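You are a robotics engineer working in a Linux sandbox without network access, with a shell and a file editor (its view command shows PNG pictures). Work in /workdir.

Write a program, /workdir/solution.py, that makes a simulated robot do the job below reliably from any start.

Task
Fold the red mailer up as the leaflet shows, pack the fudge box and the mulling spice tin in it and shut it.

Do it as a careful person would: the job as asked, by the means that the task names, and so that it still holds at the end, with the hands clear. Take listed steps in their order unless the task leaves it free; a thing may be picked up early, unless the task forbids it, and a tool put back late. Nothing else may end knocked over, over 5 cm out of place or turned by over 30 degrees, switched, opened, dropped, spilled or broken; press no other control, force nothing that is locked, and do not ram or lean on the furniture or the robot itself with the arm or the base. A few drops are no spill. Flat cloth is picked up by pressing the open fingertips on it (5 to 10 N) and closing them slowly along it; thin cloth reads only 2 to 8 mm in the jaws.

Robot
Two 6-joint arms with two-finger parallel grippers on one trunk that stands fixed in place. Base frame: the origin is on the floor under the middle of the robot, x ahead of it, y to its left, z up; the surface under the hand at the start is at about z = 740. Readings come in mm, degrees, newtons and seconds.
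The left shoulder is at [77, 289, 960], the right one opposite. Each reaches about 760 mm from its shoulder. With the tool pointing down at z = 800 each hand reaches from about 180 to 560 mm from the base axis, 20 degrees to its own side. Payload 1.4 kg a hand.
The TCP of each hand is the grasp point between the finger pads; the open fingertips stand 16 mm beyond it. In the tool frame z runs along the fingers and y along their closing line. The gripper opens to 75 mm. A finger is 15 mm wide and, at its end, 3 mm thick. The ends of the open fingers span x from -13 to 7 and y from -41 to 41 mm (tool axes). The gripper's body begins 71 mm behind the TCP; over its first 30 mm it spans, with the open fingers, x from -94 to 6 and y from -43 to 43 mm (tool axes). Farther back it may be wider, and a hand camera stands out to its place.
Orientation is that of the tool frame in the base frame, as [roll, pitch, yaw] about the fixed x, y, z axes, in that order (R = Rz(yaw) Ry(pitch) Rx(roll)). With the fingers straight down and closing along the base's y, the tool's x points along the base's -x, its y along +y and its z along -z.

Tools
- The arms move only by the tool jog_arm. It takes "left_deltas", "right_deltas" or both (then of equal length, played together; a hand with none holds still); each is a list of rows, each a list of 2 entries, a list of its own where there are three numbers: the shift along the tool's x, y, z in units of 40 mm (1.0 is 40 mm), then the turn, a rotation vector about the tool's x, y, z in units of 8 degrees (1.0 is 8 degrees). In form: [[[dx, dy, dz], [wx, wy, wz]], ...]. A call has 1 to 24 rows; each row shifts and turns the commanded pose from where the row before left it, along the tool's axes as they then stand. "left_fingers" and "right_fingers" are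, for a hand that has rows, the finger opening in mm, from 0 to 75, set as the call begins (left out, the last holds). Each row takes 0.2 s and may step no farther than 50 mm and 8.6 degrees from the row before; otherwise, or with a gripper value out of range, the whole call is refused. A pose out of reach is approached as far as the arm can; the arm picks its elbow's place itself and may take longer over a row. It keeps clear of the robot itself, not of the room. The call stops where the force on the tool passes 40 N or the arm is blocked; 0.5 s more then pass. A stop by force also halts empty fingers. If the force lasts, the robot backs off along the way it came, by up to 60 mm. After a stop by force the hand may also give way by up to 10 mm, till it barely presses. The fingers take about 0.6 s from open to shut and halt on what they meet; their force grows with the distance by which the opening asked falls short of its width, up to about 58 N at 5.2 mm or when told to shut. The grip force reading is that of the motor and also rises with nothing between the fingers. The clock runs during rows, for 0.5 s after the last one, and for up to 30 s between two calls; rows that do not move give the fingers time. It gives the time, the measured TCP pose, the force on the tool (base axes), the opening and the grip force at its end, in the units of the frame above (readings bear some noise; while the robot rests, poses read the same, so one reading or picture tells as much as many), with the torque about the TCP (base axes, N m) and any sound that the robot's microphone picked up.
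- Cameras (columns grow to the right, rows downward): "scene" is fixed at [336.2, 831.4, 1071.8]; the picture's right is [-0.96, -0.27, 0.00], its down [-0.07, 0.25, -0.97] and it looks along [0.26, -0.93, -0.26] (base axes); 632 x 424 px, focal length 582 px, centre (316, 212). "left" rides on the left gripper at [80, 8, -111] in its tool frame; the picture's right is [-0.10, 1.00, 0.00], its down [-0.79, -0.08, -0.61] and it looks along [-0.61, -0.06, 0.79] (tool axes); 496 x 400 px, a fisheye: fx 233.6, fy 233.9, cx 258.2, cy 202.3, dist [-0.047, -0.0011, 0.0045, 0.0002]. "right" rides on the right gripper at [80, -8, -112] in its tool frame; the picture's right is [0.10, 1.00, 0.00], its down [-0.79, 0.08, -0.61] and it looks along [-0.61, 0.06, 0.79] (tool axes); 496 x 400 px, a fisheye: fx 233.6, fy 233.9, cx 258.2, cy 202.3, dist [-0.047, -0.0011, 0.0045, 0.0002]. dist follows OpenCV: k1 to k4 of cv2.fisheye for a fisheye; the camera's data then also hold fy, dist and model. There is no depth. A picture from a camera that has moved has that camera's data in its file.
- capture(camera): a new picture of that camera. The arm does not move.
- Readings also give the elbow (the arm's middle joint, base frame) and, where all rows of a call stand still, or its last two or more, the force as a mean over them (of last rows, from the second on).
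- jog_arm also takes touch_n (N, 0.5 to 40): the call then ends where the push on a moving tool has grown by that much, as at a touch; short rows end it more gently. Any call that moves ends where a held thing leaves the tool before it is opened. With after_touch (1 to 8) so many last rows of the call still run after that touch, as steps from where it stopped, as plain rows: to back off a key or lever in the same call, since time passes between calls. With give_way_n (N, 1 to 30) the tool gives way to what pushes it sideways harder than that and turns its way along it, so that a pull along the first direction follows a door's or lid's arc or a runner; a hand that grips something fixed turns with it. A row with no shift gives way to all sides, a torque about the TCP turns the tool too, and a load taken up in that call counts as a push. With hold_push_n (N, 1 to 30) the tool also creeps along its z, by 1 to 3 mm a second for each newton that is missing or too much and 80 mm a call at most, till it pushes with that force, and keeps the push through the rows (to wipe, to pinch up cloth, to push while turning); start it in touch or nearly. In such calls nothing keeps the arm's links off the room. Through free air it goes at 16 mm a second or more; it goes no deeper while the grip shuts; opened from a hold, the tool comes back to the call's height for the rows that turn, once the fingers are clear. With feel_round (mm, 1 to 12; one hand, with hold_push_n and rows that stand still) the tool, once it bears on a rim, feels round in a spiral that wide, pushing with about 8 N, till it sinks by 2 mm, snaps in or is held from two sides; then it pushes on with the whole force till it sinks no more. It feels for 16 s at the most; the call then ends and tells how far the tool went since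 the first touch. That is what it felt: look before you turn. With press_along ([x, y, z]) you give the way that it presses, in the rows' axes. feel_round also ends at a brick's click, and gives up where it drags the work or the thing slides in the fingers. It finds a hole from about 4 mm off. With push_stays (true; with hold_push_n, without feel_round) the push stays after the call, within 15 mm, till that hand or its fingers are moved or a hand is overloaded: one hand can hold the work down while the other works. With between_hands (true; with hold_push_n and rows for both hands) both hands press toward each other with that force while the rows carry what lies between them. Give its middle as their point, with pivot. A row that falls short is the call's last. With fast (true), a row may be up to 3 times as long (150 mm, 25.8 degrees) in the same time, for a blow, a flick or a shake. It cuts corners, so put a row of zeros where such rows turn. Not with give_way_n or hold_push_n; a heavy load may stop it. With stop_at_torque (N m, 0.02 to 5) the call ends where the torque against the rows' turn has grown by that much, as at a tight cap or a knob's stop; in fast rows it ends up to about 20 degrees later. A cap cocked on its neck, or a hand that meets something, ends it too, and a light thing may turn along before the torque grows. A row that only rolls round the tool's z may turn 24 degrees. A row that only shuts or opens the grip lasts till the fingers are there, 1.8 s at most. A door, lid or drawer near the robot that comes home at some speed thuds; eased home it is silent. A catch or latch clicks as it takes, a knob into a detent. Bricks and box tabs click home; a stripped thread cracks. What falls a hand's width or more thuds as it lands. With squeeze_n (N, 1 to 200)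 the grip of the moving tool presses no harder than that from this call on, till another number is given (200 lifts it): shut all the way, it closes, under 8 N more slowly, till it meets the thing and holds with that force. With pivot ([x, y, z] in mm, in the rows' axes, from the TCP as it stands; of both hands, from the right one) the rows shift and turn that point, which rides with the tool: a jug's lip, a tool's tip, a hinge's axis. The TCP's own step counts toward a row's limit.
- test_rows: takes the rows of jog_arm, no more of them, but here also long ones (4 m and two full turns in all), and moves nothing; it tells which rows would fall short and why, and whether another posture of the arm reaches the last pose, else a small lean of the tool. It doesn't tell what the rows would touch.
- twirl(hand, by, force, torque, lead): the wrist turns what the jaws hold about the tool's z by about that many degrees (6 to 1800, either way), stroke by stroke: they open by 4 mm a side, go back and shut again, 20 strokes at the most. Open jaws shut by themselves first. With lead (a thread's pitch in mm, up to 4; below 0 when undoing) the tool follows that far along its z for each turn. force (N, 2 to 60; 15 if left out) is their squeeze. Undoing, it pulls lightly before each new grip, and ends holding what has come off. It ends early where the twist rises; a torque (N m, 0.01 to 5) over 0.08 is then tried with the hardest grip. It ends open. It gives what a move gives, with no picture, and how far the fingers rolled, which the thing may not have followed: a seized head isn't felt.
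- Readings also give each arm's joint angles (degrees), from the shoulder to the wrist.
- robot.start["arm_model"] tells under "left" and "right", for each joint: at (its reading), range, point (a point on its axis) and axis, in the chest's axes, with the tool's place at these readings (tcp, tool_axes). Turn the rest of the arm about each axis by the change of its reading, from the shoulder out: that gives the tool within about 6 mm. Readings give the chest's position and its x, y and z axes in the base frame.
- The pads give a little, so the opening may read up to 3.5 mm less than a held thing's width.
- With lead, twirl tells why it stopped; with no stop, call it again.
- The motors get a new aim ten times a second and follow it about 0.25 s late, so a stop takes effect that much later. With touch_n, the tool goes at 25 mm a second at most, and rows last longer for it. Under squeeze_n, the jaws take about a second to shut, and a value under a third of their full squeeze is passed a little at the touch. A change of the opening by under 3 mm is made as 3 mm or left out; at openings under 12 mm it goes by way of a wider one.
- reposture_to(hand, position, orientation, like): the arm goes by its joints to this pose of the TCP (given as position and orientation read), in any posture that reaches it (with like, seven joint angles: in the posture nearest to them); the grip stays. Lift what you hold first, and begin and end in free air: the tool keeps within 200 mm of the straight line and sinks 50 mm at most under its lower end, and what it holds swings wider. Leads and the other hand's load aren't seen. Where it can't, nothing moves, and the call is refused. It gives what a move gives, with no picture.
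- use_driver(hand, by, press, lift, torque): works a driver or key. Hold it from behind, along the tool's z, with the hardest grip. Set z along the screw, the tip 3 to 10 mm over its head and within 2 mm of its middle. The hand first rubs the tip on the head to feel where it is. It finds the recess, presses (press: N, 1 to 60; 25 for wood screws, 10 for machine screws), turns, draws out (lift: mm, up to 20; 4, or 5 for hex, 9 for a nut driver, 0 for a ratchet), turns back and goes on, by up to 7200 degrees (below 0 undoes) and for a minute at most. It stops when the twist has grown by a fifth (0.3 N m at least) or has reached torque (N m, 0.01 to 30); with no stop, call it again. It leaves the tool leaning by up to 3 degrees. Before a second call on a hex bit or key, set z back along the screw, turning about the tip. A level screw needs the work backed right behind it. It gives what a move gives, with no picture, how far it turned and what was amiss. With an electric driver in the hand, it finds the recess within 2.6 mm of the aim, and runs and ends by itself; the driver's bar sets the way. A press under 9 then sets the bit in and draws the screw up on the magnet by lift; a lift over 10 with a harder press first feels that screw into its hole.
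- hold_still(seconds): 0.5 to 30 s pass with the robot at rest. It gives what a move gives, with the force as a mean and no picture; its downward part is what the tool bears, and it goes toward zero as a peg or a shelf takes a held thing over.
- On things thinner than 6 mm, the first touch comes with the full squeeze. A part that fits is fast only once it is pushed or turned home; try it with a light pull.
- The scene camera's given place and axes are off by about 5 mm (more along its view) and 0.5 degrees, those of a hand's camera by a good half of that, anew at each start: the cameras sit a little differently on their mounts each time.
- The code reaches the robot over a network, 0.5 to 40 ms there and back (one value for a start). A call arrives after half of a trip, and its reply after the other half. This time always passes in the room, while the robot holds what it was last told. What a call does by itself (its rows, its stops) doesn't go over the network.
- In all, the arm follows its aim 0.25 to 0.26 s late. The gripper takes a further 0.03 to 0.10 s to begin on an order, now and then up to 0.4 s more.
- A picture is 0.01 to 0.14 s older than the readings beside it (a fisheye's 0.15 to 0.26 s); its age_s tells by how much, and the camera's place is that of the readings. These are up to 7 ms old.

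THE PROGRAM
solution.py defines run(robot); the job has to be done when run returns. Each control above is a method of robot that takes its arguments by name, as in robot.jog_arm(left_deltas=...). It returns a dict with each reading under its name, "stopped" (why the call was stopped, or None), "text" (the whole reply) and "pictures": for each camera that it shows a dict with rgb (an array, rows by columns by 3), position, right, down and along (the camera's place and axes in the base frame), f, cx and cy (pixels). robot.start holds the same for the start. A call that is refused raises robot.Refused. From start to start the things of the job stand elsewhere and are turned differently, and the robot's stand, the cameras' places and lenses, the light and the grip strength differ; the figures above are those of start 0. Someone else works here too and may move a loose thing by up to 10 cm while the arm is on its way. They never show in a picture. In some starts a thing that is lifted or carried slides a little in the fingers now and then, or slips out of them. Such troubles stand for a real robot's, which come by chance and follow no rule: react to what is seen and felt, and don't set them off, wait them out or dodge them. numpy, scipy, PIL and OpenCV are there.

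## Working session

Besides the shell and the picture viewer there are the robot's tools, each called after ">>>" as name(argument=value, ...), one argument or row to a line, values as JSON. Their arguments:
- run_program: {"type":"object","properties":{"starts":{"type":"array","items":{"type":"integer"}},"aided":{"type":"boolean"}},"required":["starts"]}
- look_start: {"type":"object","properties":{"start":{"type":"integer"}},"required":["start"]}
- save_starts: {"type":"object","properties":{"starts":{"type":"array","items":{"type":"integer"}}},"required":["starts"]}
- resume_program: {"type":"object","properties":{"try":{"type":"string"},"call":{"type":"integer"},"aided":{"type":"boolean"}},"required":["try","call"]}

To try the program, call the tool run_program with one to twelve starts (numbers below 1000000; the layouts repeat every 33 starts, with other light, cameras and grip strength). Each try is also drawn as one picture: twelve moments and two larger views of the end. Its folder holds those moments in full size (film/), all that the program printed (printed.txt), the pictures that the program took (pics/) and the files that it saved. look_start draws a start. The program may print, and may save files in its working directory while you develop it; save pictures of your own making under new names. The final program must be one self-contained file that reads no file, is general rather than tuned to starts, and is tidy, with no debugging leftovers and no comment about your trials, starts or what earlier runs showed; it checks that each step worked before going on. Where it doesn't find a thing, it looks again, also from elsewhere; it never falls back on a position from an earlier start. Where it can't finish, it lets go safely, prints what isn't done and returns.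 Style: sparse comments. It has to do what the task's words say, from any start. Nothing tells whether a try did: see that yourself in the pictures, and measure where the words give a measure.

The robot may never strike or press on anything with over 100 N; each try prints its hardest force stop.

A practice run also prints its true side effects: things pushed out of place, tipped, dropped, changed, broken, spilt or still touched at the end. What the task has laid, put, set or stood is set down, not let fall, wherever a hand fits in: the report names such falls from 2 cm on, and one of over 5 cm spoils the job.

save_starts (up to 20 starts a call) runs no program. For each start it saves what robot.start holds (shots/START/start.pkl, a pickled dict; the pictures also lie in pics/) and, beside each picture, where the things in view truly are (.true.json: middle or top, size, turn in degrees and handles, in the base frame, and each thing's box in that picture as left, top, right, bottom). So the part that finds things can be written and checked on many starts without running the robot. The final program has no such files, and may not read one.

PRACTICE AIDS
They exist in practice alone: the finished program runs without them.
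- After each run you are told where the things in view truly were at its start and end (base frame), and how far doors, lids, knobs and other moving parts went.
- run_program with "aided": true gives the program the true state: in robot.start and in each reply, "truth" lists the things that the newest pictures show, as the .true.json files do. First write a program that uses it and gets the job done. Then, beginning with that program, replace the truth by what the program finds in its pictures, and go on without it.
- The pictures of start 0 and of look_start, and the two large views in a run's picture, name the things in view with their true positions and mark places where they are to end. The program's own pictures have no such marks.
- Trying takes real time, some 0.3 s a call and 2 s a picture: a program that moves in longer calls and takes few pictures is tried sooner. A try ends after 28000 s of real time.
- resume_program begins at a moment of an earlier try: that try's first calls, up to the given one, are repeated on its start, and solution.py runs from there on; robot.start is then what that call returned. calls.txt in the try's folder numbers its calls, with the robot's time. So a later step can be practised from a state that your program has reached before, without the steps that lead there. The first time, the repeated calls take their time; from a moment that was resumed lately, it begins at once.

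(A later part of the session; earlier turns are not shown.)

```bash
cd /workdir; cat src/a_core.py
```

```text
import re
from contextlib import suppress
from itertools import product

import cv2
import numpy as np
from scipy.ndimage import map_coordinates
from scipy.optimize import least_squares
from scipy.spatial import ConvexHull
from scipy.spatial.transform import Rotation

HANDS = ('left', 'right')
SIDE = {'left': 1, 'right': -1}
OTHER = {'left': 'right', 'right': 'left'}
TABLE = 740.0
inv = np.linalg.inv
norm = np.linalg.norm


class Trouble(Exception):
    pass


# ---------------------------------------------------------------- geometry

def unit(v):
    v = np.asarray(v, float)
    return v / norm(v)


def pose(p=(0, 0, 0), R=None):
    M = np.eye(4)
    M[:3, 3] = p
    if R is not None:
        M[:3, :3] = R
    return M


def rot(axis, deg):
    c, s = np.cos(np.radians(deg)), np.sin(np.radians(deg))
    if axis == 'x':
        return np.array([[1, 0, 0], [0, c, -s], [0, s, c]])
    if axis == 'y':
        return np.array([[c, 0, s], [0, 1, 0], [-s, 0, c]])
    return np.array([[c, -s, 0], [s, c, 0], [0, 0, 1]])


def turn(v):
    return cv2.Rodrigues(np.radians(np.asarray(v, float)))[0]


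def turn_of(R):
    return np.degrees(Rotation.from_matrix(R).as_rotvec())


def nudge(v):
    return pose(v[:3], turn(v[3:6]))


def gap(A, B):
    return np.r_[A[:3, :3].T @ (B[:3, 3] - A[:3, 3]), turn_of(A[:3, :3].T @ B[:3, :3])]


def blend(A, B, t):
    return A @ nudge(gap(A, B) * t)


def apply(M, X):
    return np.asarray(X, float) @ M[:3, :3].T + M[:3, 3]


def planar(x, y, yaw):
    return pose([x, y, TABLE], rot('z', yaw))


def yaw_of(M):
    return np.degrees(np.arctan2(M[1, 0], M[0, 0]))


def wrap(a, period=360):
    return (a + period / 2) % period - period / 2


DOWN = np.diag([-1., 1., -1.])
TIP = (0, 0, 16)


def lean(azimuth, tilt, roll=0):
    """Fingers tilted from straight down toward the azimuth."""
    return rot('z', azimuth) @ rot('y', -tilt) @ DOWN @ rot('z', roll)


def facing(camera, azimuth=0, tilt=0):
    """The camera's side toward one azimuth, then the fingers tilted toward the other."""
    return lean(azimuth, tilt, azimuth + 180 - camera)


def put(p, R, point=TIP):
    """Tool pose that has the tool's point at p."""
    return pose(np.asarray(p, float) - R @ np.asarray(point, float), R)


# ---------------------------------------------------------------- kinematics

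LOW = np.array([-148, -88, 2, -88, 2, -118.])
HIGH = np.array([173, 118, 175, 88, 178, 118.])
STIFFNESS = np.array([80, 80, 80, 10, 10, 10.])
UPPER, FORE, WRIST, HAND = 264.0, 252.2, 74.0, np.array([44, 0, 166.6])


def links(h, q):
    """Points and axes of the six joints, and the TCP pose."""
    s = SIDE[h]
    R = rot('z', -s * q[0])
    a, b, c = np.radians([q[1], q[1] + q[2] - 13.76, q[1] + q[2] + q[3]])
    steps = np.array([[0, 0, 0], [20, 0, 0], [UPPER * np.sin(a), 0, UPPER * np.cos(a)],
                      [FORE * np.sin(b), 0, FORE * np.cos(b)], [WRIST * np.sin(c), 0, WRIST * np.cos(c)], [0, 0, 0]])
    points = np.array([60, 300 * s, 960.]) + np.cumsum(steps, 0) @ R.T
    P = R @ rot('y', np.degrees(c))
    H = P @ rot('x', -s * (q[4] - 90)) @ rot('z', -s * q[5])
    axes = np.array([[0, 0, -s], R[:, 1], R[:, 1], R[:, 1], -s * P[:, 0], -s * H[:, 2]])
    return points, axes, pose(points[5] + H @ HAND, H)


def forward(h, q):
    return links(h, q)[2]


def inverse(h, P):
    """Joint angles for a TCP pose, and how far they are from their limits."""
    s = SIDE[h]
    R = P[:3, :3]
    w = P[:3, 3] - R @ HAND - [60, 300 * s, 960.]
    yaw = np.degrees(np.arctan2(w[1], w[0]))
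    z = R[:, 2] @ rot('z', yaw)
    pitch = np.degrees(np.arctan2(z[0], z[2])) % 360
    side = np.degrees(np.arcsin(np.clip(-z[1], -1, 1)))
    roll = yaw_of((rot('z', yaw) @ rot('y', pitch) @ rot('x', side)).T @ R)
    out = np.hypot(w[0], w[1]) - 20 - WRIST * np.sin(np.radians(pitch))
    up = w[2] - WRIST * np.cos(np.radians(pitch))
    far = np.hypot(out, up)
    bend = np.arccos(np.clip((far ** 2 - UPPER ** 2 - FORE ** 2) / (2 * UPPER * FORE), -1, 1))
    q1 = np.degrees(np.arctan2(out, up) - np.arctan2(FORE * np.sin(bend), UPPER + FORE * np.cos(bend)))
    q2 = np.degrees(bend) + 13.76
    q = np.array([-s * yaw, q1, q2, pitch - q1 - q2, 90 - s * side, -s * roll])
    return q, min((q - LOW).min(), (HIGH - q).min(), (UPPER + FORE - far) / 2)


def torques(h, q, force, point=TIP):
    points, axes, P = links(h, q)
    return (np.cross(apply(P, point) - points, force) * axes).sum(1) / 1000


def weight_torques(h, q):
    points, axes, P = links(h, q)
    masses = ((1.2, points[1:3].mean(0), 2), (1.0, points[2:4].mean(0), 3), (1.3, apply(P, [-44, 0, -130]), 6))
    tau = np.zeros(6)
    for m, c, n in masses:
        d = c - points[:n]
        tau[:n] += 0.00981 * m * (d[:, 0] * axes[:n, 1] - d[:, 1] * axes[:n, 0])
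    return tau


# ---------------------------------------------------------------- cameras

def camera_pose(pic):
    U, _, V = np.linalg.svd(np.column_stack([pic['right'], pic['down'], pic['along']]))
    return pose(pic['position'], U @ V)


def distort(t, k):
    return 1 + t * t * (k[0] + t * t * (k[1] + t * t * (k[2] + t * t * k[3])))


def project(pic, C, X):
    Y = (np.asarray(X, float) - C[:3, 3]) @ C[:3, :3]
    if 'dist' in pic:
        r = np.hypot(Y[..., 0], Y[..., 1]) + 1e-9
        t = np.minimum(np.arctan2(r, Y[..., 2]), 1.6)
        k = t * distort(t, pic['dist']) / r
    else:
        k = 1 / np.maximum(Y[..., 2], 1e-3)
    return np.stack([pic['cx'] + pic['f'] * k * Y[..., 0], pic['cy'] + pic.get('fy', pic['f']) * k * Y[..., 1]], -1)


def rays(pic, C, uv):
    uv = np.asarray(uv, float)
    x, y = (uv[..., 0] - pic['cx']) / pic['f'], (uv[..., 1] - pic['cy']) / pic.get('fy', pic['f'])
    d = np.hypot(x, y) + 1e-9
    t = np.arctan(d)
    if 'dist' in pic:
        for _ in range(8):
            t = d / distort(t, pic['dist'])
    return np.stack([np.sin(t) * x / d, np.sin(t) * y / d, np.cos(t)], -1) @ C[:3, :3].T


def on_plane(pic, C, uv, z):
    v = rays(pic, C, uv)
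    return C[:3, 3] + v * ((z - C[2, 3]) / v[..., 2])[..., None]


def sample(img, uv):
    return map_coordinates(img, [uv[..., 1], uv[..., 0]], order=1, mode='constant', cval=0)


def fingertip_pixel(pic, guess):
    x0, y0 = int(guess[0]) - 20, int(guess[1]) - 20
    w = cv2.resize(pic['rgb'][y0:y0 + 50, x0:x0 + 40, 0].astype(np.float32), None, fx=4, fy=4,
                   interpolation=cv2.INTER_CUBIC)
    labels = cv2.connectedComponents((w < np.percentile(w[150:], 15) + 35).astype(np.uint8))[1]
    ys, xs = np.nonzero(labels == np.bincount(labels[-8:].ravel(), minlength=2)[1:].argmax() + 1)
    if not len(ys) or ys.min() < 25 or ys.min() > 150:
        return None
    y, x = ys.min(), xs[ys <= ys.min() + 1].mean()
    column = w[:, int(x)]
    light, dark = np.median(column[y - 24:y - 10]), np.median(column[y + 4:y + 14])
    y += 6
    while y > 0 and column[y] < (light + dark) / 2:
        y -= 1
    return np.array([x0 + (x + .5) / 4 - .5, y0 + (y + 1) / 4 - .5]) if light - dark > 45 else None


# ---------------------------------------------------------------- arms

# Joint offsets, camera on its mount, shoulder mount, give of the joints under load, backlash.
CAL_MEAN = np.r_[np.zeros(12), 3, 0, 0, 0, -.9, 0, .15, .06, .02, .3, .5, .3, .08, 0, 0, .15, .08, .1]
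CAL_SPREAD = np.r_[1, 1.2, 1.2, 2.5, 2.5, 2.5, .4, .4, .8, .35, .35, .35, 10, 6, 3, .4, .7, .4,
                   .02, .03, .03, .15, .2, .02, .01, .01, .01, .08, .08, .01]


class Arm:
    """Relates the motors' readings to where the hand truly is."""

    def __init__(self, h, start):
        self.h = h
        self.cal = CAL_MEAN.copy()
        self.read(start)
        self.aim = self.reading.copy()
        self.goal = self.pose()
        self.lens = start['pictures'][h]
        self.mount = inv(self.reading) @ camera_pose(self.lens)
        self.given_mount = self.mount.copy()
        self.tips, self.white = [], None
        self.drag = np.array([[.27, .85, .55, .5, .5, .45]] * 2)
        self.load = np.zeros(6)
        self.push = (np.zeros(3), TIP)

    def read(self, reply):
        h = self.h
        self.reading = pose(reply[h + '_position'],
                            Rotation.from_euler('xyz', reply[h + '_orientation'], degrees=True).as_matrix())
        self.q = inverse(h, self.reading)[0]
        self.width, self.grip = reply[h + '_width'], reply[h + '_grip_force']
        self.force = np.array(reply.get(h + '_mean force', reply[h + '_wrist_force']), float)

    def pose(self, q=None, cal=None, load=0):
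        q = self.q if q is None else q
        c = self.cal if cal is None else cal
        tau = weight_torques(self.h, q) - load
        P = forward(self.h, q + c[:6] + c[18:24] * tau + c[24:30] * np.tanh(tau / .1))
        shoulder = np.array([60, 300 * SIDE[self.h], 920.])
        return pose(shoulder + c[12:15], turn(c[15:18])) @ pose(-shoulder) @ P

    def now(self):
        return self.pose(load=self.load)

    def miss(self, point=TIP):
        return apply(self.goal, point) - apply(self.now(), point)

    def softness(self, point=TIP):
        """Millimetres that the point gives for each newton."""
        J = np.array([torques(self.h, self.q, d, point) for d in np.eye(3)])
        return 1000 * (J / STIFFNESS) @ J.T

    def camera(self, q=None, cal=None, load=None):
        c = self.cal if cal is None else cal
        return self.pose(q, c, self.load if load is None else load) @ self.mount @ nudge(c[6:12])

    def solve(self, P, load=0):
        Q = P
        for _ in range(3):
            q, margin = inverse(self.h, Q)
            Q = forward(self.h, q) @ inv(self.pose(q, load=load)) @ P
        return inverse(self.h, Q)

    def sight_tips(self, pic):
        """The open fingertips in the picture fix the camera's place on its mount."""
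        X = np.array([[5.2, s * (self.width / 2 + 1.8), 16] for s in (-1, 1)])
        seen = [fingertip_pixel(pic, u) for u in project(pic, self.given_mount, X)]
        if self.width < 70 or any(u is None for u in seen):
            return
        fit = least_squares(lambda v: np.r_[(project(pic, pose(v) @ self.given_mount, X) - seen).ravel(), v / 8],
                            np.zeros(3))
        if fit.cost < 2:
            self.tips.append(fit.x)
            self.mount = pose(np.median(self.tips, 0)) @ self.given_mount


class Hands:
    """Moves both arms along true poses, making up for the joints' friction and softness."""

    def __init__(self, robot):
        self.robot = robot
        self.arm = {h: Arm(h, robot.start) for h in HANDS}
        self.reply = robot.start
        self.clicks, self.carrying = 0, False

    def take(self, reply):
        self.reply = reply
        self.clicks += reply['text'].count('click')
        for arm in self.arm.values():
            arm.read(reply)
        return reply

    def picture(self, name):
        return self.robot.capture(camera=name)['pictures'][name]

    def move(self, left=None, right=None, force=None, fingers=None, step=30, spin=7, wait=1, **options):
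        """left, right: a pose or a list of them. force: {hand: (force or one per pose, tool point)} to exert."""
        ways = {h: list(w) if isinstance(w, list) else [w] for h, w in zip(HANDS, (left, right)) if w is not None}
        force = force or {}
        for h in force:
            ways.setdefault(h, [self.arm[h].goal])
        count = max(map(len, ways.values()))
        ways = {h: [self.arm[h].goal] + w + w[-1:] * (count - len(w)) for h, w in ways.items()}
        poses, marks = {h: [] for h in ways}, []
        for i in range(count):
            gaps = [gap(w[i], w[i + 1]) for w in ways.values()]
            n = max(1, int(np.ceil(max(max(norm(g[:3]) / step, norm(g[3:]) / spin) for g in gaps) - 1e-6)))
            marks += [i - 1 + (j + 1) / n for j in range(n)]
            for h, w in ways.items():
                poses[h] += [blend(w[i], w[i + 1], (j + 1) / n) for j in range(n)]
        aims, heading = {}, {}
        for h in poses:
            pushes, point = force.get(h, (np.zeros(3), TIP))
            pushes = np.atleast_2d(pushes)
            pushes = np.column_stack([np.interp(marks, range(len(pushes)), f) for f in pushes.T])
            aims[h], heading[h] = self.aims_for(h, poses[h], pushes, point)
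        if not self.send(aims, wait, fingers or {}, options):
            return False
        for h in poses:
            arm = self.arm[h]
            arm.goal = poses[h][-1]
            if not arm.load.any():
                lag = (inverse(h, arm.aim)[0] - arm.q) * heading[h]
                for j in np.nonzero(heading[h] * (lag < 2.5))[0]:
                    k = int(heading[h][j] > 0)
                    arm.drag[k, j] += .6 * (np.clip(lag[j], .1, 1.6) - arm.drag[k, j])
        return True

    def grip(self, h, opening, wait=4, **options):
        """Sets the fingers while the arm keeps its aim."""
        return self.send({h: [self.arm[h].aim]}, wait, {h: opening}, options)

    def aims_for(self, h, poses, pushes, point):
        arm = self.arm[h]
        q_at, aims, heading = arm.q.copy(), [], np.zeros(6)
        for P, push in zip(poses, pushes):
            q, margin = arm.solve(P)
            load = torques(h, q, push, point)
            if load.any():
                q, margin = arm.solve(P, load)
            if margin < -3:
                raise Trouble('a pose is out of the %s arm\'s reach' % h)
            moving = np.abs(q - q_at) > .08
            heading = np.sign(q - q_at) * moving
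            q_at = np.where(moving, q, q_at)
            q = q + heading * np.where(heading > 0, arm.drag[1], arm.drag[0]) + np.degrees(load / STIFFNESS)
            q = np.clip(q, LOW + .5, HIGH - .5)
            q[2] = max(q[2], 17)
            aims.append(forward(h, q))
        arm.load, arm.push = load, (push, point)
        return aims, heading

    def send(self, aims, wait, fingers, options):
        for h, opening in fingers.items():
            options[h + '_fingers'] = float(np.clip(opening, 0, 75))
            aims.setdefault(h, [self.arm[h].aim] * len(next(iter(aims.values()))))
        rows = {h: [] for h in aims}
        last = {h: self.arm[h].aim for h in aims}
        for i in range(len(next(iter(aims.values())))):
            gaps = [gap(last[h], aims[h][i]) for h in aims]
            n = int(np.ceil(max(max(norm(g[:3]) / 48, norm(g[3:]) / 8.4, 1e-6) for g in gaps)))
            for h in aims:
                rows[h] += [blend(last[h], aims[h][i], (j + 1) / n) for j in range(n)]
                last[h] = aims[h][i]
        rows = {h: r + r[-1:] * wait for h, r in rows.items()}
        count = len(next(iter(rows.values())))
        for first in range(0, count, 24):
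            for h in rows:
                arm, deltas = self.arm[h], []
                for P in rows[h][first:first + 24]:
                    g = gap(arm.aim, P)
                    deltas.append([(g[:3] / 40).tolist(), (g[3:] / 8).tolist()])
                    arm.aim = P
                options[h + '_deltas'] = deltas
            reply = self.take(self.robot.jog_arm(**options))
            if slip := not self.carrying and re.search(r'stopped in row (\d+).*left the tool', reply['text']):
                rest = {h: rows.get(h, [arm.aim] * count)[first + int(slip[1]) - 1:] for h, arm in self.arm.items()}
                for h in HANDS:
                    self.anchor(h)
                return self.send(rest, 0, {}, options)
            short = [h for h in rows if h + ' hand out of reach' in reply['text']]
            if reply['stopped'] or short:
                for h in HANDS if reply['stopped'] else short:
                    arm = self.arm[h]
                    self.anchor(h)
                    arm.load, arm.push = np.zeros(6), (np.zeros(3), TIP)
                    arm.goal = arm.now()
                return False
        return True

    def anchor(self, h):
        """After a call that was cut short the aim is set anew to where the arm stands."""
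        self.arm[h].aim = self.arm[h].reading.copy()
        with suppress(self.robot.Refused):
            self.take(self.robot.reposture_to(hand=h, position=self.reply[h + '_position'],
                                              orientation=self.reply[h + '_orientation']))

    def settle(self, *hands, within=1.0, point=TIP):
        """Repeats the last goal till the fingertips are there."""
        for _ in range(4):
            off = [h for h in hands if norm(self.arm[h].miss(point)) > within]
            if not off or not self.move(**{h: self.arm[h].goal for h in off}, wait=0):
                break

    def insist(self, h, along, point=TIP, within=1.0, most=14, tries=4):
        """Pushes harder or less along these directions till the fingertip is at its goal."""
        arm, along = self.arm[h], np.atleast_2d(along)
        for _ in range(tries):
            miss = along @ arm.miss(point)
            if norm(miss) < within:
                return True
            push = arm.push[0] + np.linalg.solve(along @ arm.softness(point) @ along.T, miss) @ along
            if not self.move(force={h: (push * min(1, most / norm(push)), point)}):
                return False
        return norm(along @ arm.miss(point)) < 2 * within
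```

```bash
cd /workdir; cat src/b_shapes.py src/c_mailer.py src/d_sight.py
```

```text
# ---------------------------------------------------------------- the robot's bulk

def hull(points):
    h = ConvexHull(points)
    return np.asarray(points, float)[h.vertices], np.unique(h.equations.round(6), axis=0)


def block(lo, hi):
    return [[x, y, z] for x in (lo[0], hi[0]) for y in (lo[1], hi[1]) for z in (lo[2], hi[2])]


def prism(x, z0, z1, r):
    return [[x + r * np.cos(a), r * np.sin(a), z] for a in np.arange(8) * np.pi / 4 for z in (z0, z1)]


FINGER = np.array([[x, y, z] for x, z, t in ((6, 16, 3), (-6, 16, 3), (-20, 0, 5), (-45, -28, 8), (6, -45, 23), (6, -60, 23),
                                             (-45, -60, 23)) for y in (0, t)], float)
FINGER_HULLS = {s: hull(FINGER * [1, s, 1]) for s in (-1, 1)}
BODY_HULLS = [hull(p) for p in (
    block((-94, -43, -90), (6, 43, -60)), block((-97, -43, -60), (-45, 43, -48)), prism(-44, -90, -195, 31),
    block((-15, -14, -126), (75, 14, -112)), block((72, -22, -135), (104, 22, -103)))]


def hand_hulls(opening):
    parts = []
    for s, (corners, planes) in FINGER_HULLS.items():
        shift = np.array([0, s * opening / 2, 0])
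        parts.append((corners + shift, np.c_[planes[:, :3], planes[:, 3] - planes[:, :3] @ shift]))
    return parts + BODY_HULLS


def arm_balls(h, q, opening):
    """Centres and radii of balls that cover the arm, from the shoulder out."""
    points, axes, P = links(h, q)
    out = SIDE[h] * axes[4]
    along = lambda a, b, n, r: np.c_[np.linspace(a, b, n), np.full(n, r)]
    w = opening / 2
    hand = np.array([[-44, 0, -166, 33], [-44, 0, -135, 31], [-44, 0, -105, 31], [10, 0, -119, 12], [35, 0, -119, 12],
                     [60, 0, -119, 12], [88, 0, -119, 22]]
                    + [[x, y, -75, 30] for x in (-18, -70) for y in (-22, 22)]
                    + [[x, s * (w + y), z, r] for s in (-1, 1)
                       for x, y, z, r in ((-10, 8, -42, 20), (-40, 5, -45, 18), (-8, 3, -14, 15), (0, 2, 8, 8))], float)
    hand[:, :3] = apply(P, hand[:, :3])
    return np.r_[along(points[1], points[2], 6, 42), along(points[2], points[3], 7, 36),
                 along(points[3] + 45 * out, points[4] + 78 * out, 3, 35), hand]


def ball_gap(a, b):
    return (norm(a[:, None, :3] - b[None, :, :3], axis=2) - a[:, None, 3] - b[None, :, 3]).min()


def stand_gap(h, balls):
    """Room to the robot's platform, its pole and the arm's own upper part."""
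    b = balls[9:]
    d = np.maximum(np.abs(b[:, :3] - [30, 0, 812]) - [138, 405, 48], 0)
    own = np.r_[balls[:9], [[60, 300 * SIDE[h], z, 45] for z in (880, 920, 960)]]
    return min((norm(d, axis=1) - b[:, 3]).min(), (np.hypot(b[:, 0] + 32, b[:, 1]) - b[:, 3] - 35).min(),
               ball_gap(own, balls[16:]))


def hull_gaps(P, opening, points):
    """Distance of each point from the fingers and from the hand's body."""
    X = apply(inv(P), points)
    d = np.array([(X @ planes[:, :3].T + planes[:, 3]).max(1) for _, planes in hand_hulls(opening)])
    return d[:2].min(0), d[2:].min(0)


# ---------------------------------------------------------------- the mailer
# Its frame: x to the right, y toward the lid, z up from the table. Outlines are those of the flat blank.

OUT = {'left': -1, 'right': 1}


def both_sides(half):
    return half + [(-x, y) for x, y in half[::-1]]


PANELS = {  # parent, a point on the crease, the way out from it, outline
    'base': (None, (0, 0), (0, 0), both_sides([(93.3, -56.5), (93.3, 56.5)])),
    'front wall': ('base', (0, -56.5), (0, -1),
                   both_sides([(0, -109), (8, -112), (11, -120), (90, -120), (90, -56.5)])),
    'back wall': ('base', (0, 56.5), (0, 1), both_sides([(90, 56.5), (90, 119.4)])),
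    'lid': ('back wall', (0, 119.4), (0, 1), both_sides([(82, 119.4), (82, 229)])),
    'tuck flap': ('lid', (0, 229), (0, 1), both_sides([(77, 229), (77, 266), (72, 279), (59, 284)]))}
EAR = [(90, 61), (141, 61), (141, 103.5), (116, 116.5), (90, 116.5)]
for _side, _s in OUT.items():
    for _name, _parent, _x, _outline in (
            ('front ear', 'front wall', 90, [(x, -y) for x, y in EAR[::-1]]),
            ('back ear', 'back wall', 90, EAR),
            ('outer wall', 'base', 93.3, [(93.3, -58), (156.3, -58), (156.3, 58), (93.3, 58)]),
            ('wall top', _side + ' outer wall', 156.3, [(156.3, -53), (163.1, -52.5), (163.1, 52.5), (156.3, 53)]),
            ('inner wall', _side + ' wall top', 163.1, [(163.1, -52.5), (223.5, -51), (223.5, 51), (163.1, 52.5)]),
            ('lid wing', 'lid', 82, [(82, 122), (100, 127), (120, 146), (134, 170), (134, 203), (82, 221)])):
        PANELS[_side + ' ' + _name] = (_parent, (_s * _x, 0), (_s, 0), [(_s * x, y) for x, y in _outline[::_s]])
NAMES = list(PANELS)
CREASES = NAMES[1:]


def hangs_on(name, crease):
    return name == crease or (name != 'base' and hangs_on(PANELS[name][0], crease))


def panel_map():
    grid = np.full((900, 1000), -1, np.int16)
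    for k, name in enumerate(NAMES):
        cv2.fillPoly(grid, [np.round((np.array(PANELS[name][3]) + [250, 140]) * 32).astype(np.int32)], k, shift=4)
    return grid


def panel_at(flat):
    cell = np.clip(np.round((flat[..., :2] + [250, 140]) * 2), 0, [999, 899]).astype(int)
    return PANEL_MAP[cell[..., 1], cell[..., 0]]


def rim(outline, spacing, inset=0):
    """Rows of x, y, the way out, and the number of the outline's side."""
    corners, rows = np.array(outline, float), []
    for k, (a, b) in enumerate(zip(corners, np.roll(corners, -1, 0))):
        length = norm(b - a)
        if length > 2 * inset + 1:
            d = (b - a) / length
            out = np.array([d[1], -d[0]]) * np.sign(cv2.contourArea(corners.astype(np.float32), True))
            rows += [[*(a + d * t), *out, k] for t in np.linspace(inset, length - inset, int(length / spacing) + 1)]
    return np.array(rows)


def dots(outline, spacing=7):
    corners = np.array(outline, np.float32)
    lo, hi = corners.min(0), corners.max(0)
    inside = [(x, y) for x in np.arange(lo[0], hi[0], spacing) for y in np.arange(lo[1], hi[1], spacing)
              if cv2.pointPolygonTest(corners, (float(x), float(y)), True) > 2]
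    flat = np.r_[rim(outline, 4)[:, :2], np.reshape(inside, (-1, 2))]
    return np.c_[flat, np.full(len(flat), 1.5)]


PANEL_MAP = panel_map()
DOTS = {name: dots(panel[3]) for name, panel in PANELS.items()}
RIM = np.vstack([np.c_[r, np.full(len(r), k)] for k, r in enumerate(rim(p[3], 5, 3) for p in PANELS.values())])
CUT = panel_at(RIM[:, :2] + 1.2 * RIM[:, 2:4]) < 0
HANGS = np.array([[hangs_on(name, crease) for crease in CREASES] for name in NAMES])
PIVOTS = np.array([[*p[1], 1.5] for p in PANELS.values()])
AXES = np.array([[p[2][1], -p[2][0], 0.] for p in PANELS.values()])


def frames(angles):
    """Where each panel of the flat blank is when the creases stand at these angles."""
    F = {'base': np.eye(4)}
    for name, at, axis in zip(CREASES, PIVOTS[1:], AXES[1:]):
        R = turn(axis * angles.get(name, 0))
        F[name] = F[PANELS[name][0]] @ pose(at - R @ at, R)
    return F


def card_dots(angles, without=()):
    return np.vstack([apply(M, DOTS[name]) for name, M in frames(angles).items() if name not in without])


def first_hit(F, eye, points):
    """How far along the rays to the points the first panel lies, in shares of their lengths."""
    nearest = np.full(len(points), np.inf)
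    for k, M in enumerate(F):
        start, way = (eye - M[:3, 3]) @ M[:3, :3], (points - eye) @ M[:3, :3]
        for z in (.2, 2.8):
            t = (z - start[2]) / (way[:, 2] + 1e-9)
            hit = (t > 0) & (panel_at(start + way * t[:, None]) == k)
            nearest[hit] = np.minimum(nearest[hit], t[hit])
    return nearest


# ---------------------------------------------------------------- sight

class View:
    """A hand's picture with the light's colour cast taken out and the robot's own parts masked."""

    def __init__(self, hands, h):
        self.arm = arm = hands.arm[h]
        self.pic = pic = hands.picture(h)
        self.q, self.load = arm.q.copy(), arm.load.copy()
        rgb = pic['rgb'].astype(np.float32)
        if arm.white is None:
            low = rgb.min(2)
            white = np.median(rgb[low > np.percentile(low, 70)], 0)
            arm.white = white / white.mean()
        r, g, b = cv2.split(cv2.GaussianBlur(rgb / arm.white, (0, 0), .6))
        self.blue, self.warm, self.tan = b, (r - b) / (r + b + 15), (g - b) / (r + 25)
        self.green = (g - r) / (g + r + 15)
        self.free = clear_of_robot(self.camera(), arm, hands.arm[OTHER[h]])
        self.card = (self.warm > .33) & (r > 1.15 * g)
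        self.light = (self.warm < .15) & (b > .45 * np.percentile(b, 95))

    def camera(self, cal=None):
        return self.arm.camera(self.q, cal, self.load)


def clear_of_robot(C, arm, mate):
    """The pixels that show neither the camera's own hand nor the other arm."""
    rows, columns = arm.lens['rgb'].shape[:2]
    v = rays(arm.lens, C, np.stack(np.meshgrid(np.arange(3.5, columns, 8), np.arange(3.5, rows, 8)), -1))
    balls = arm_balls(mate.h, mate.q, mate.width)
    way = apply(mate.now() @ inv(mate.reading), balls[:, :3]) - C[:3, 3]
    hidden = (v @ way.T > np.sqrt(np.maximum((way ** 2).sum(1) - (balls[:, 3] + 4) ** 2, 0))).any(2) | (v @ C[:3, 2] < .52)
    hidden = cv2.resize(hidden.astype(np.uint8), (columns, rows), interpolation=cv2.INTER_NEAREST)
    for corners, _ in hand_hulls(arm.width)[:5]:
        a, b = np.triu_indices(len(corners))
        pixels = project(arm.lens, arm.mount, (corners[a] + corners[b]) / 2)
        cv2.fillConvexPoly(hidden, cv2.convexHull(np.round(pixels).astype(np.int32)), 1)
    return 1 - cv2.dilate(hidden, np.ones((7, 7), np.uint8))


def card_edges(F, eye, use):
    """Points of the outline against the background and of cut edges that face the eye."""
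    rows = np.nonzero(use[RIM[:, 5].astype(int)])[0]
    M = F[RIM[rows, 5].astype(int)]
    mid = M[:, :3, 3] + M[:, :3, 0] * RIM[rows, :1] + M[:, :3, 1] * RIM[rows, 1:2] + 1.5 * M[:, :3, 2]
    out, face = M[:, :3, 0] * RIM[rows, 2:3] + M[:, :3, 1] * RIM[rows, 3:4], M[:, :3, 2]
    along, ray = np.cross(face, out), mid - eye
    across = np.cross(along, ray)
    across *= np.sign((across * out).sum(1, keepdims=True) + 1e-9) / (norm(across, axis=1, keepdims=True) + 1e-9)
    X = mid + 1.5 * face * np.sign((across * face).sum(1, keepdims=True))
    broad = norm(np.cross(along, ray), axis=1) > .3 * norm(ray, axis=1)
    outline = broad & np.isinf(first_hit(F, eye, np.r_[X + .9 * across, X + 4 * across])).reshape(2, -1).all(0)
    cut = broad & CUT[rows] & ((out * ray).sum(1) < -.4 * norm(ray, axis=1))
    cut[cut] = ((first_hit(F, eye, mid[cut] + 1.5 * out[cut]) > .99)
                & (np.abs(first_hit(F, eye, mid[cut] + 5 * out[cut]) - 1) > .02))
    both = lambda a, b: np.r_[a[outline], b[cut]]
    return both(X, mid), both(along, along), both(across, across), both(rows, rows), both(~outline, cut)


def edges_in_view(lens, free, C, F, use):
    """The edge points that a camera has in view, with their pixels, ways along and across, and pixels per mm."""
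    X, along, across, rows, cut = card_edges(F, C[:3, 3], use)
    u = project(lens, C, X)
    keep = sample(free, u) > .5
    X, along, across, rows, cut, u = (a[keep] for a in (X, along, across, rows, cut, u))
    t = project(lens, C, X + along) - u
    n = np.c_[t[:, 1], -t[:, 0]] / (norm(t, axis=1, keepdims=True) + 1e-9)
    n *= np.sign(((project(lens, C, X + across) - u) * n).sum(1, keepdims=True))
    slope = np.column_stack([((project(lens, C, X + .1 * e) - u) * n).sum(1) * 10 for e in np.eye(3)])
    return dict(X=X, rows=rows, cut=cut, u=u, t=t, n=n, slope=slope)


def edge_jacobian(e, chosen, C, F):
    """How the chosen points move across their edges with the camera and the creases, and their variance."""
    X, g, rows, cut = (e[k][chosen] for k in ('X', 'slope', 'rows', 'cut'))
    pivots = np.einsum('kij,kj->ki', F[1:, :3, :3], PIVOTS[1:]) + F[1:, :3, 3]
    axes = np.einsum('kij,kj->ki', F[1:, :3, :3], AXES[1:])
    swing = np.einsum('nkj,nj->nk', np.cross(axes, X[:, None] - pivots), g) * HANGS[RIM[rows, 5].astype(int)]
    _, side, count = np.unique(RIM[rows, 4] + 20 * RIM[rows, 5], return_inverse=True, return_counts=True)
    return (np.c_[-g @ C[:3, :3], np.radians(np.c_[np.cross(g, X - C[:3, 3]) @ C[:3, :3], swing])],
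            (.3 + .3 * cut + .2 * (g * g).sum(1)) * (1 + count[side] / 3))


def find_edges(view, C, F, use, reach):
    """Adds to each edge point its pixel offset, whether it was found, and whether the picture denies it."""
    e = edges_in_view(view.pic, view.free, C, F, use)
    u, t, n, cut = e['u'], e['t'], e['n'], e['cut']
    s = np.arange(-reach - 3.5, reach + 3.6, .5)
    line = u[:, None] + n[:, None] * s[:, None]
    blue, warm, tan = (np.mean([sample(image, line + k * t[:, None]) for k in ks], 0) for image, ks in (
        (view.blue, (-1.5, 0, 1.5)), (view.warm, (-1.5, 0, 1.5)), (view.tan, (-3, -1.5, 0, 1.5, 3))))
    inner, before, at, after, outer = slice(0, -14), slice(6, -8), slice(7, -7), slice(8, -6), slice(14, None)
    level = (blue[:, inner] + blue[:, outer]) / 2
    step = ((warm[:, inner] > .25) & (warm[:, outer] < .16) & (blue[:, outer] > 1.6 * blue[:, inner] + 12)
            & (blue[:, at] <= level) & (blue[:, after] > level))
    step_at = .5 * (level - blue[:, at]) / np.maximum(blue[:, after] - blue[:, at], 1e-3)
    ridge = ((tan[:, at] - np.maximum(tan[:, inner], tan[:, outer]) > .035) & (warm[:, at] > .15)
             & (tan[:, at] >= tan[:, before]) & (tan[:, at] > tan[:, after]))
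    ridge_at = .25 * (tan[:, after] - tan[:, before]) / np.maximum(2 * tan[:, at] - tan[:, after] - tan[:, before], 1e-6)
    seen = np.where(cut[:, None], ridge, step) & (sample(view.free, line[:, at]) > .5)
    offsets = s[at] + np.where(cut[:, None], ridge_at, step_at)
    i, j = np.arange(len(u)), np.where(seen, np.abs(offsets), 1e9).argmin(1)
    found, middle = seen[i, j], len(s) // 2
    on = lambda mask, k: sample(mask, line[:, middle + k]) > .5
    denied = ~found & np.where(cut, on(view.card, 0) | on(view.light, 0), on(view.card, 6) | on(view.light, -6))
    return dict(e, offset=offsets[i, j], found=found, denied=denied)


def edge_score(e):
    weight = np.where(e['cut'], .7, 1)
    return (weight * (e['found'] / (1 + (e['offset'] / 3) ** 2) - .7 * e['denied'])).sum()


def panel_frames(angles):
    return np.array(list(frames(dict(zip(CREASES, angles))).values()))


def fit_edges(view, guess, start, spread, use, reaches):
    """Fits the camera's pose in the mailer's frame and the creases' angles; gives them with their information."""
    (C0, angles0), (C, angles) = guess, start
    prior = inv(spread)
    for reach in reaches:
        F = panel_frames(angles)
        e = find_edges(view, C, F, use, reach)
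        (J, variance), offset = edge_jacobian(e, e['found'], C, F), e['offset'][e['found']]
        off, d = np.r_[gap(C0, C), angles - angles0], np.zeros(len(prior))
        for scale in (.6, .4, .3, .3):
            w = 1 / variance / (1 + ((offset - J @ d) / max(1, scale * reach)) ** 2) ** 2
            information = (J.T * w) @ J
            d = np.linalg.solve(prior + information, (J.T * w) @ offset - prior @ off)
        pull = (J.T * w) @ (offset - J @ d)
        C, angles = C @ nudge(d[:6]), angles + d[6:]
    return C, angles, information, pull


def sweep(view, C, F, use, shift, spin):
    """Searches for the slide and turn on the table that lays the model over the red in the picture."""
    X, _, across, _, cut = card_edges(F, C[:3, 3], use)
    X, across = X[~cut][::2], across[~cut][::2]
    body = np.vstack([apply(M, DOTS[name][::40]) for M, name, wanted in zip(F, NAMES, use) if wanted])
    points = np.r_[X + 6 * across, X - 6 * across, body]
    signs = np.r_[-np.ones(len(X)), np.ones(len(X) + len(body))]
    image = np.pad((view.card.astype(np.float32) - view.light) * view.free, 1)
    random = np.random.default_rng(0)
    size = np.array([shift, shift, spin])
    trials = np.r_[np.zeros((1, 3)), random.uniform(-1, 1, (int(np.clip(shift ** 2 * spin / 300, 300, 9000)), 3)) * size]
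    for jitter in (.12, .06, .03, .015, 0):
        c, s = np.cos(np.radians(trials[:, 2:])), np.sin(np.radians(trials[:, 2:]))
        moved = np.stack([c * points[:, 0] - s * points[:, 1] + trials[:, :1], s * points[:, 0] + c * points[:, 1]
                          + trials[:, 1:2], 0 * c + points[:, 2]], -1)
        u = np.clip(np.round(project(view.pic, C, moved)) + 1, 0, np.array(image.shape[::-1]) - 1).astype(int)
        scores = image[u[..., 1], u[..., 0]] @ signs / len(signs) - .01 * ((trials / size) ** 2).sum(1)
        best = trials[np.argsort(-scores)[:25]]
        trials = np.r_[best, np.repeat(best, 12, 0) + random.normal(size=(300, 3)) * jitter * np.clip(size, 15, [130, 130, 70])]
    return pose([*best[0, :2], 0], rot('z', best[0, 2]))


class Tracker:
    """Kalman filter over both arms' calibration, the mailer's place and its creases' angles."""
    CAL = {'left': slice(0, 30), 'right': slice(30, 60)}
    PLACE, ANGLES = slice(60, 63), slice(63, None)

    def __init__(self, hands):
        self.hands = hands
        self.x = np.r_[CAL_MEAN, CAL_MEAN, 400, 0, 0, np.zeros(len(CREASES))]
        self.P = np.diag(np.r_[CAL_SPREAD, CAL_SPREAD, 200, 200, 180, np.full(len(CREASES), .2)] ** 2)
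        self.rocking, self.table_edge = .1, 290

    @property
    def B(self):
        return planar(*self.x[self.PLACE])

    @property
    def angles(self):
        return dict(zip(CREASES, self.x[self.ANGLES]))

    def doubt(self, name):
        k = 63 + CREASES.index(name)
        return np.sqrt(self.P[k, k])

    def expect(self, angles, spread):
        for name, angle in angles.items():
            k = 63 + CREASES.index(name)
            self.x[k], self.P[k], self.P[:, k] = angle, 0, 0
            self.P[k, k] = spread ** 2

    def loosen(self, spread, *names):
        for name in names:
            k = 63 + CREASES.index(name)
            self.P[k, k] += spread ** 2

    def moved(self, shift, spin, to=None):
        if to is not None:
            self.x[self.PLACE] = *to[:2, 3], yaw_of(to)
        self.P[self.PLACE, self.PLACE] += np.diag([shift, shift, spin]) ** 2

    def predict(self, view, x):
        """The camera in the mailer's frame, and how it and the angles change with the state."""
        seen_from = lambda x: inv(planar(*x[self.PLACE])) @ view.camera(x[self.CAL[view.arm.h]])
        C, J = seen_from(x), np.zeros((6 + len(CREASES), len(x)))
        for k in np.r_[self.CAL[view.arm.h], self.PLACE]:
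            J[:6, k] = gap(C, seen_from(x + .01 * (np.arange(len(x)) == k))) / .01
        J[6:, self.ANGLES] = np.eye(len(CREASES))
        return C, J

    def noise(self, C):
        rock = np.column_stack([gap(C, nudge(v) @ C) for v in np.diag([0, 0, 1.5, 1, 1, 0]) * self.rocking])
        N = np.diag(np.r_[[.4] * 3, [.1] * 3, [.3] * len(CREASES)] ** 2)
        N[:6, :6] += rock @ rock.T
        return N

    def match(self, view, search, spin=0):
        """Fits the model to the picture; search gives ranges for the creases that may stand anywhere."""
        C0, J = self.predict(view, self.x)
        spread = J @ self.P @ J.T + self.noise(C0)
        guess = C0, self.x[self.ANGLES]
        C, angles = pose(R=rot('z', -spin)) @ C0, guess[1].copy()
        use = ~HANGS[:, [CREASES.index(name) for name in search]].any(1)
        shift = 3 * np.sqrt(np.trace(spread[:3, :3]) / 2 + np.trace(spread[3:6, 3:6]) * 4)
        if shift > 14:
            yaw = np.sqrt(self.P[62, 62])
            C = inv(sweep(view, C, panel_frames(angles), use, min(shift, 230), min(3 * yaw + 3, 30))) @ C
        wide = (16, 12) if shift > 30 else ()
        C, angles = fit_edges(view, guess, (C, angles), spread, use, wide + (9, 6, 4))[:2]
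        for name, (low, high) in search.items():
            k = CREASES.index(name)
            use = ~HANGS[:, [CREASES.index(n) for n in list(search)[list(search).index(name) + 1:]]].any(1)

            def merit(angle):
                F = panel_frames(np.where(np.arange(len(angles)) == k, angle, angles))
                return edge_score(find_edges(view, C, F, use, 4)) - ((angle - guess[1][k]) / self.doubt(name)) ** 2 / 2

            angles[k] = max(np.arange(low, high + 1, 4), key=merit)
        C, angles, information, pull = fit_edges(view, guess, (C, angles), spread, use, (6, 4, 3, 2.5))
        e, off = find_edges(view, C, panel_frames(angles), use, 2.5), np.r_[gap(C0, C), angles - guess[1]]
        found, surprise = e['found'].sum(), off @ np.linalg.solve(spread, off)
        good = found > 25 and e['denied'].sum() < .35 * found and surprise < 45
        return dict(C=C, angles=angles, information=information, pull=pull, good=good, score=edge_score(e) - surprise / 2,
                    edges=e, surprise=surprise)

    def promise(self, h, P, names):
        """The largest doubt about these creases that a look from this hand pose would leave."""
        arm, F = self.hands.arm[h], panel_frames(self.x[self.ANGLES])
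        W = P @ arm.mount
        C = inv(self.B) @ W
        e = edges_in_view(arm.lens, clear_of_robot(W, arm, self.hands.arm[OTHER[h]]), C, F, np.ones(len(NAMES), bool))
        ray = rays(arm.lens, W, e['u'])
        on_light = W[0, 3] + ray[:, 0] * (W[2, 3] - TABLE) / np.maximum(-ray[:, 2], 1e-3) > self.table_edge + 15
        J, variance = edge_jacobian(e, on_light | e['cut'], C, F)
        prior = np.diag(np.r_[[4] * 3, [1] * 3, np.sqrt(np.diag(self.P)[self.ANGLES]) + .3] ** -2)
        doubts = np.sqrt(np.diag(inv(prior + (J.T / (variance * (1 + 2 * e['cut'][on_light | e['cut']]))) @ J)))
        return max([norm(doubts[:3])] + [doubts[6 + CREASES.index(name)] for name in names])

    def absorb(self, view, fit):
        one = np.eye(len(fit['pull']))
        soften = inv(one + fit['information'] @ self.noise(fit['C']))
        information, pull = soften @ fit['information'], soften @ fit['pull']
        x = self.x.copy()
        x[self.PLACE] = *(B := view.camera() @ inv(fit['C']))[:2, 3], x[62] + wrap(yaw_of(B) - x[62])
        for _ in range(3):
            C, J = self.predict(view, x)
            gain = self.P @ J.T @ inv(one + information @ J @ self.P @ J.T)
            off = np.r_[gap(fit['C'], C), x[self.ANGLES] - fit['angles']] + J @ (self.x - x)
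            x = self.x + gain @ (pull - information @ off)
        P = self.P - gain @ information @ J @ self.P
        self.x, self.P = x, (P + P.T) / 2
        for h, arm in self.hands.arm.items():
            before = arm.now()
            arm.cal = x[self.CAL[h]].copy()
            arm.goal = arm.now() @ inv(before) @ arm.goal

    def look(self, h, search=None):
        """Takes a picture and brings the state up to date; tells whether the mailer was recognised."""
        self.view = view = View(self.hands, h)
        view.arm.sight_tips(view.pic)
        offsets = np.arange(6) + self.CAL[h].start
        self.P[offsets, offsets] += .06 ** 2
        search, sure = search or {}, self.P.copy()
        dump_look(self, view, search); self.searched = search #dev
        if self.P[62, 62] > 90 ** 2:
            fit = max((self.match(view, search, spin) for spin in range(0, 360, 45)), key=lambda f: f['score'])
        else:
            fit = self.match(view, search)
        for shift, spin, bend in ((8, 3, 4), (45, 12, 6)):
            if fit['good']:
                break
            report_look(self, view, fit, 'BAD') #dev
            self.moved(shift, spin)
            self.loosen(bend, *[name for name, angle in self.angles.items() if abs(angle) > 3])
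            fit = self.match(view, search)
        if fit['good']:
            before = self.B, view.camera() #dev
            self.absorb(view, fit)
            report_look(self, view, fit, 'ok', before) #dev
        else:
            report_look(self, view, fit, 'LOST') #dev
            self.P = sure
        return fit['good']


ITEMS = {'fudge box': dict(size=(125, 42, 18), squeeze=11), 'mulling spice tin': dict(size=(80, 48, 18), squeeze=22)}
BEARINGS = np.array([[np.cos(a), np.sin(a)] for a in np.arange(32) * np.pi / 16])
CELL, CORNER = 1.6, np.array([120, -680])


def from_above(view, height, *images):
    """The images as they would look on a level plane; columns run along x, rows along y."""
    x, y = np.meshgrid(np.arange(448) * CELL + CORNER[0], np.arange(848) * CELL + CORNER[1])
    u = project(view.pic, view.camera(), np.stack([x, y, np.full(x.shape, height)], -1)).astype(np.float32)
    return [cv2.remap(image.astype(np.float32), u[..., 0], u[..., 1], cv2.INTER_LINEAR) for image in images]


def near_edge(view):
    """The x at which the table begins, or None if the picture does not show it."""
    card, light, free = (image[150:-150] for image in from_above(view, TABLE, view.card, view.light, view.free))
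    seen = (free > .99) & (card < .5)
    share = ((light > .5) & seen).sum(0)[:140] / np.maximum(seen.sum(0)[:140], 1)
    known = seen.sum(0)[:140] > 60
    off = np.nonzero(known & (share < .6))[0]
    if known[60:].all():
        return CORNER[0] + CELL * (off.max() + 4 if len(off) else known.argmax())


def item_blobs(view, name, height):
    """Outlines of patches of the item's colour, and which of their points border on what is in view."""
    tan, green, blue, card, light, free = from_above(view, height, view.tan, view.green, view.blue, view.card, view.light, view.free)
    ground, free = (card + light > .5) & (free > .99), free > .99
    if name == 'fudge box':
        tan = cv2.GaussianBlur(tan - .5 * green * (green > -.12), (0, 0), 1)
        plain = np.where((light > .9) & free, tan, np.median(tan[(light > .9) & free]) if (light[free] > .9).any() else 0)
        plain = cv2.medianBlur(np.clip(plain[::4, ::4] * 1000 + 100, 0, 255).astype(np.uint8), 25)
        tan -= (cv2.resize(plain.astype(np.float32), tan.shape[::-1]) - 100) / 1000
        masks = [(tan > level) & (green < .02) & (green > -.2) for level in (.016, .028, .05, .09)]
    else:
        masks = [(green > level) & (tan > -.02) for level in (.07, .14)]
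    smooth = cv2.GaussianBlur(blue, (0, 0), 4)
    texture = np.abs(cv2.GaussianBlur(blue, (0, 0), .8) - smooth) / (smooth + 10)
    a, b, _ = ITEMS[name]['size']
    square = lambda n: np.ones((n, n), np.uint8)
    open_view = cv2.erode(free.astype(np.uint8), square(7))
    for mask in masks:
        mask = cv2.morphologyEx((mask & free).astype(np.uint8), cv2.MORPH_CLOSE, square(3))
        for contour in cv2.findContours(cv2.morphologyEx(mask, cv2.MORPH_OPEN, square(5)), cv2.RETR_EXTERNAL,
                                        cv2.CHAIN_APPROX_NONE)[0]:
            area, cells = cv2.contourArea(contour), contour[:, 0]
            if not .3 < area * CELL ** 2 / (a * b) < 4 or area < .75 * cv2.contourArea(cv2.convexHull(contour)):
                continue
            filled = cv2.drawContours(np.zeros_like(mask), [contour], 0, 1, -1)
            around = (cv2.dilate(filled, square(21)) > cv2.dilate(filled, square(9))) & free
            inside = filled > 0
            lettered = np.median(texture[inside]) > .009 and np.median(tan[inside]) > .035
            if around.any() and lettered and (height > TABLE + 10 or ground[around].mean() > .93):
                yield cells * CELL + CORNER, open_view[cells[:, 1], cells[:, 0]] > 0


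def find_item(view, name, floor=TABLE):
    """The item's underside pose and its size as it lies, or None if it is not seen."""
    eye, fits = view.camera()[:3, 3], []
    a, b, c = ITEMS[name]['size']
    for outline, shown in item_blobs(view, name, floor + 9):
        reach, middle = outline @ BEARINGS.T, outline.mean(0)
        shown = shown[reach.argmax(0)]
        for size, handicap in (((a, b, c), 0), ((a, c, b), 1.2)):
            corners = np.array(block((-size[0] / 2, -size[1] / 2, 0), (size[0] / 2, size[1] / 2, size[2])))

            def misfit(v):
                X = corners @ rot('z', v[2]).T + [v[0], v[1], floor] - eye
                d = ((eye + X * (floor + 9 - eye[2]) / X[:, 2:])[:, :2] @ BEARINGS.T).max(0) - reach.max(0) - v[3]
                return np.r_[np.where(shown | (d < 0), d, .05 * d), 2 * v[3]]

            for yaw in (0, 60, 120):
                fit = least_squares(misfit, [*middle, yaw, 0], loss='soft_l1', f_scale=2, max_nfev=20)
                error = np.sqrt(2 * fit.cost / len(BEARINGS)) * 200 / max(200, norm(np.r_[middle, floor] - eye))
                fits.append(dict(pose=pose([*fit.x[:2], floor], rot('z', fit.x[2])), size=size, whole=shown.mean() > .8,
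                                 error=error + handicap + 3 * (1 - shown.mean())))
    return min((fit for fit in fits if fit['error'] < 3.2), key=lambda fit: fit['error'], default=None)
```

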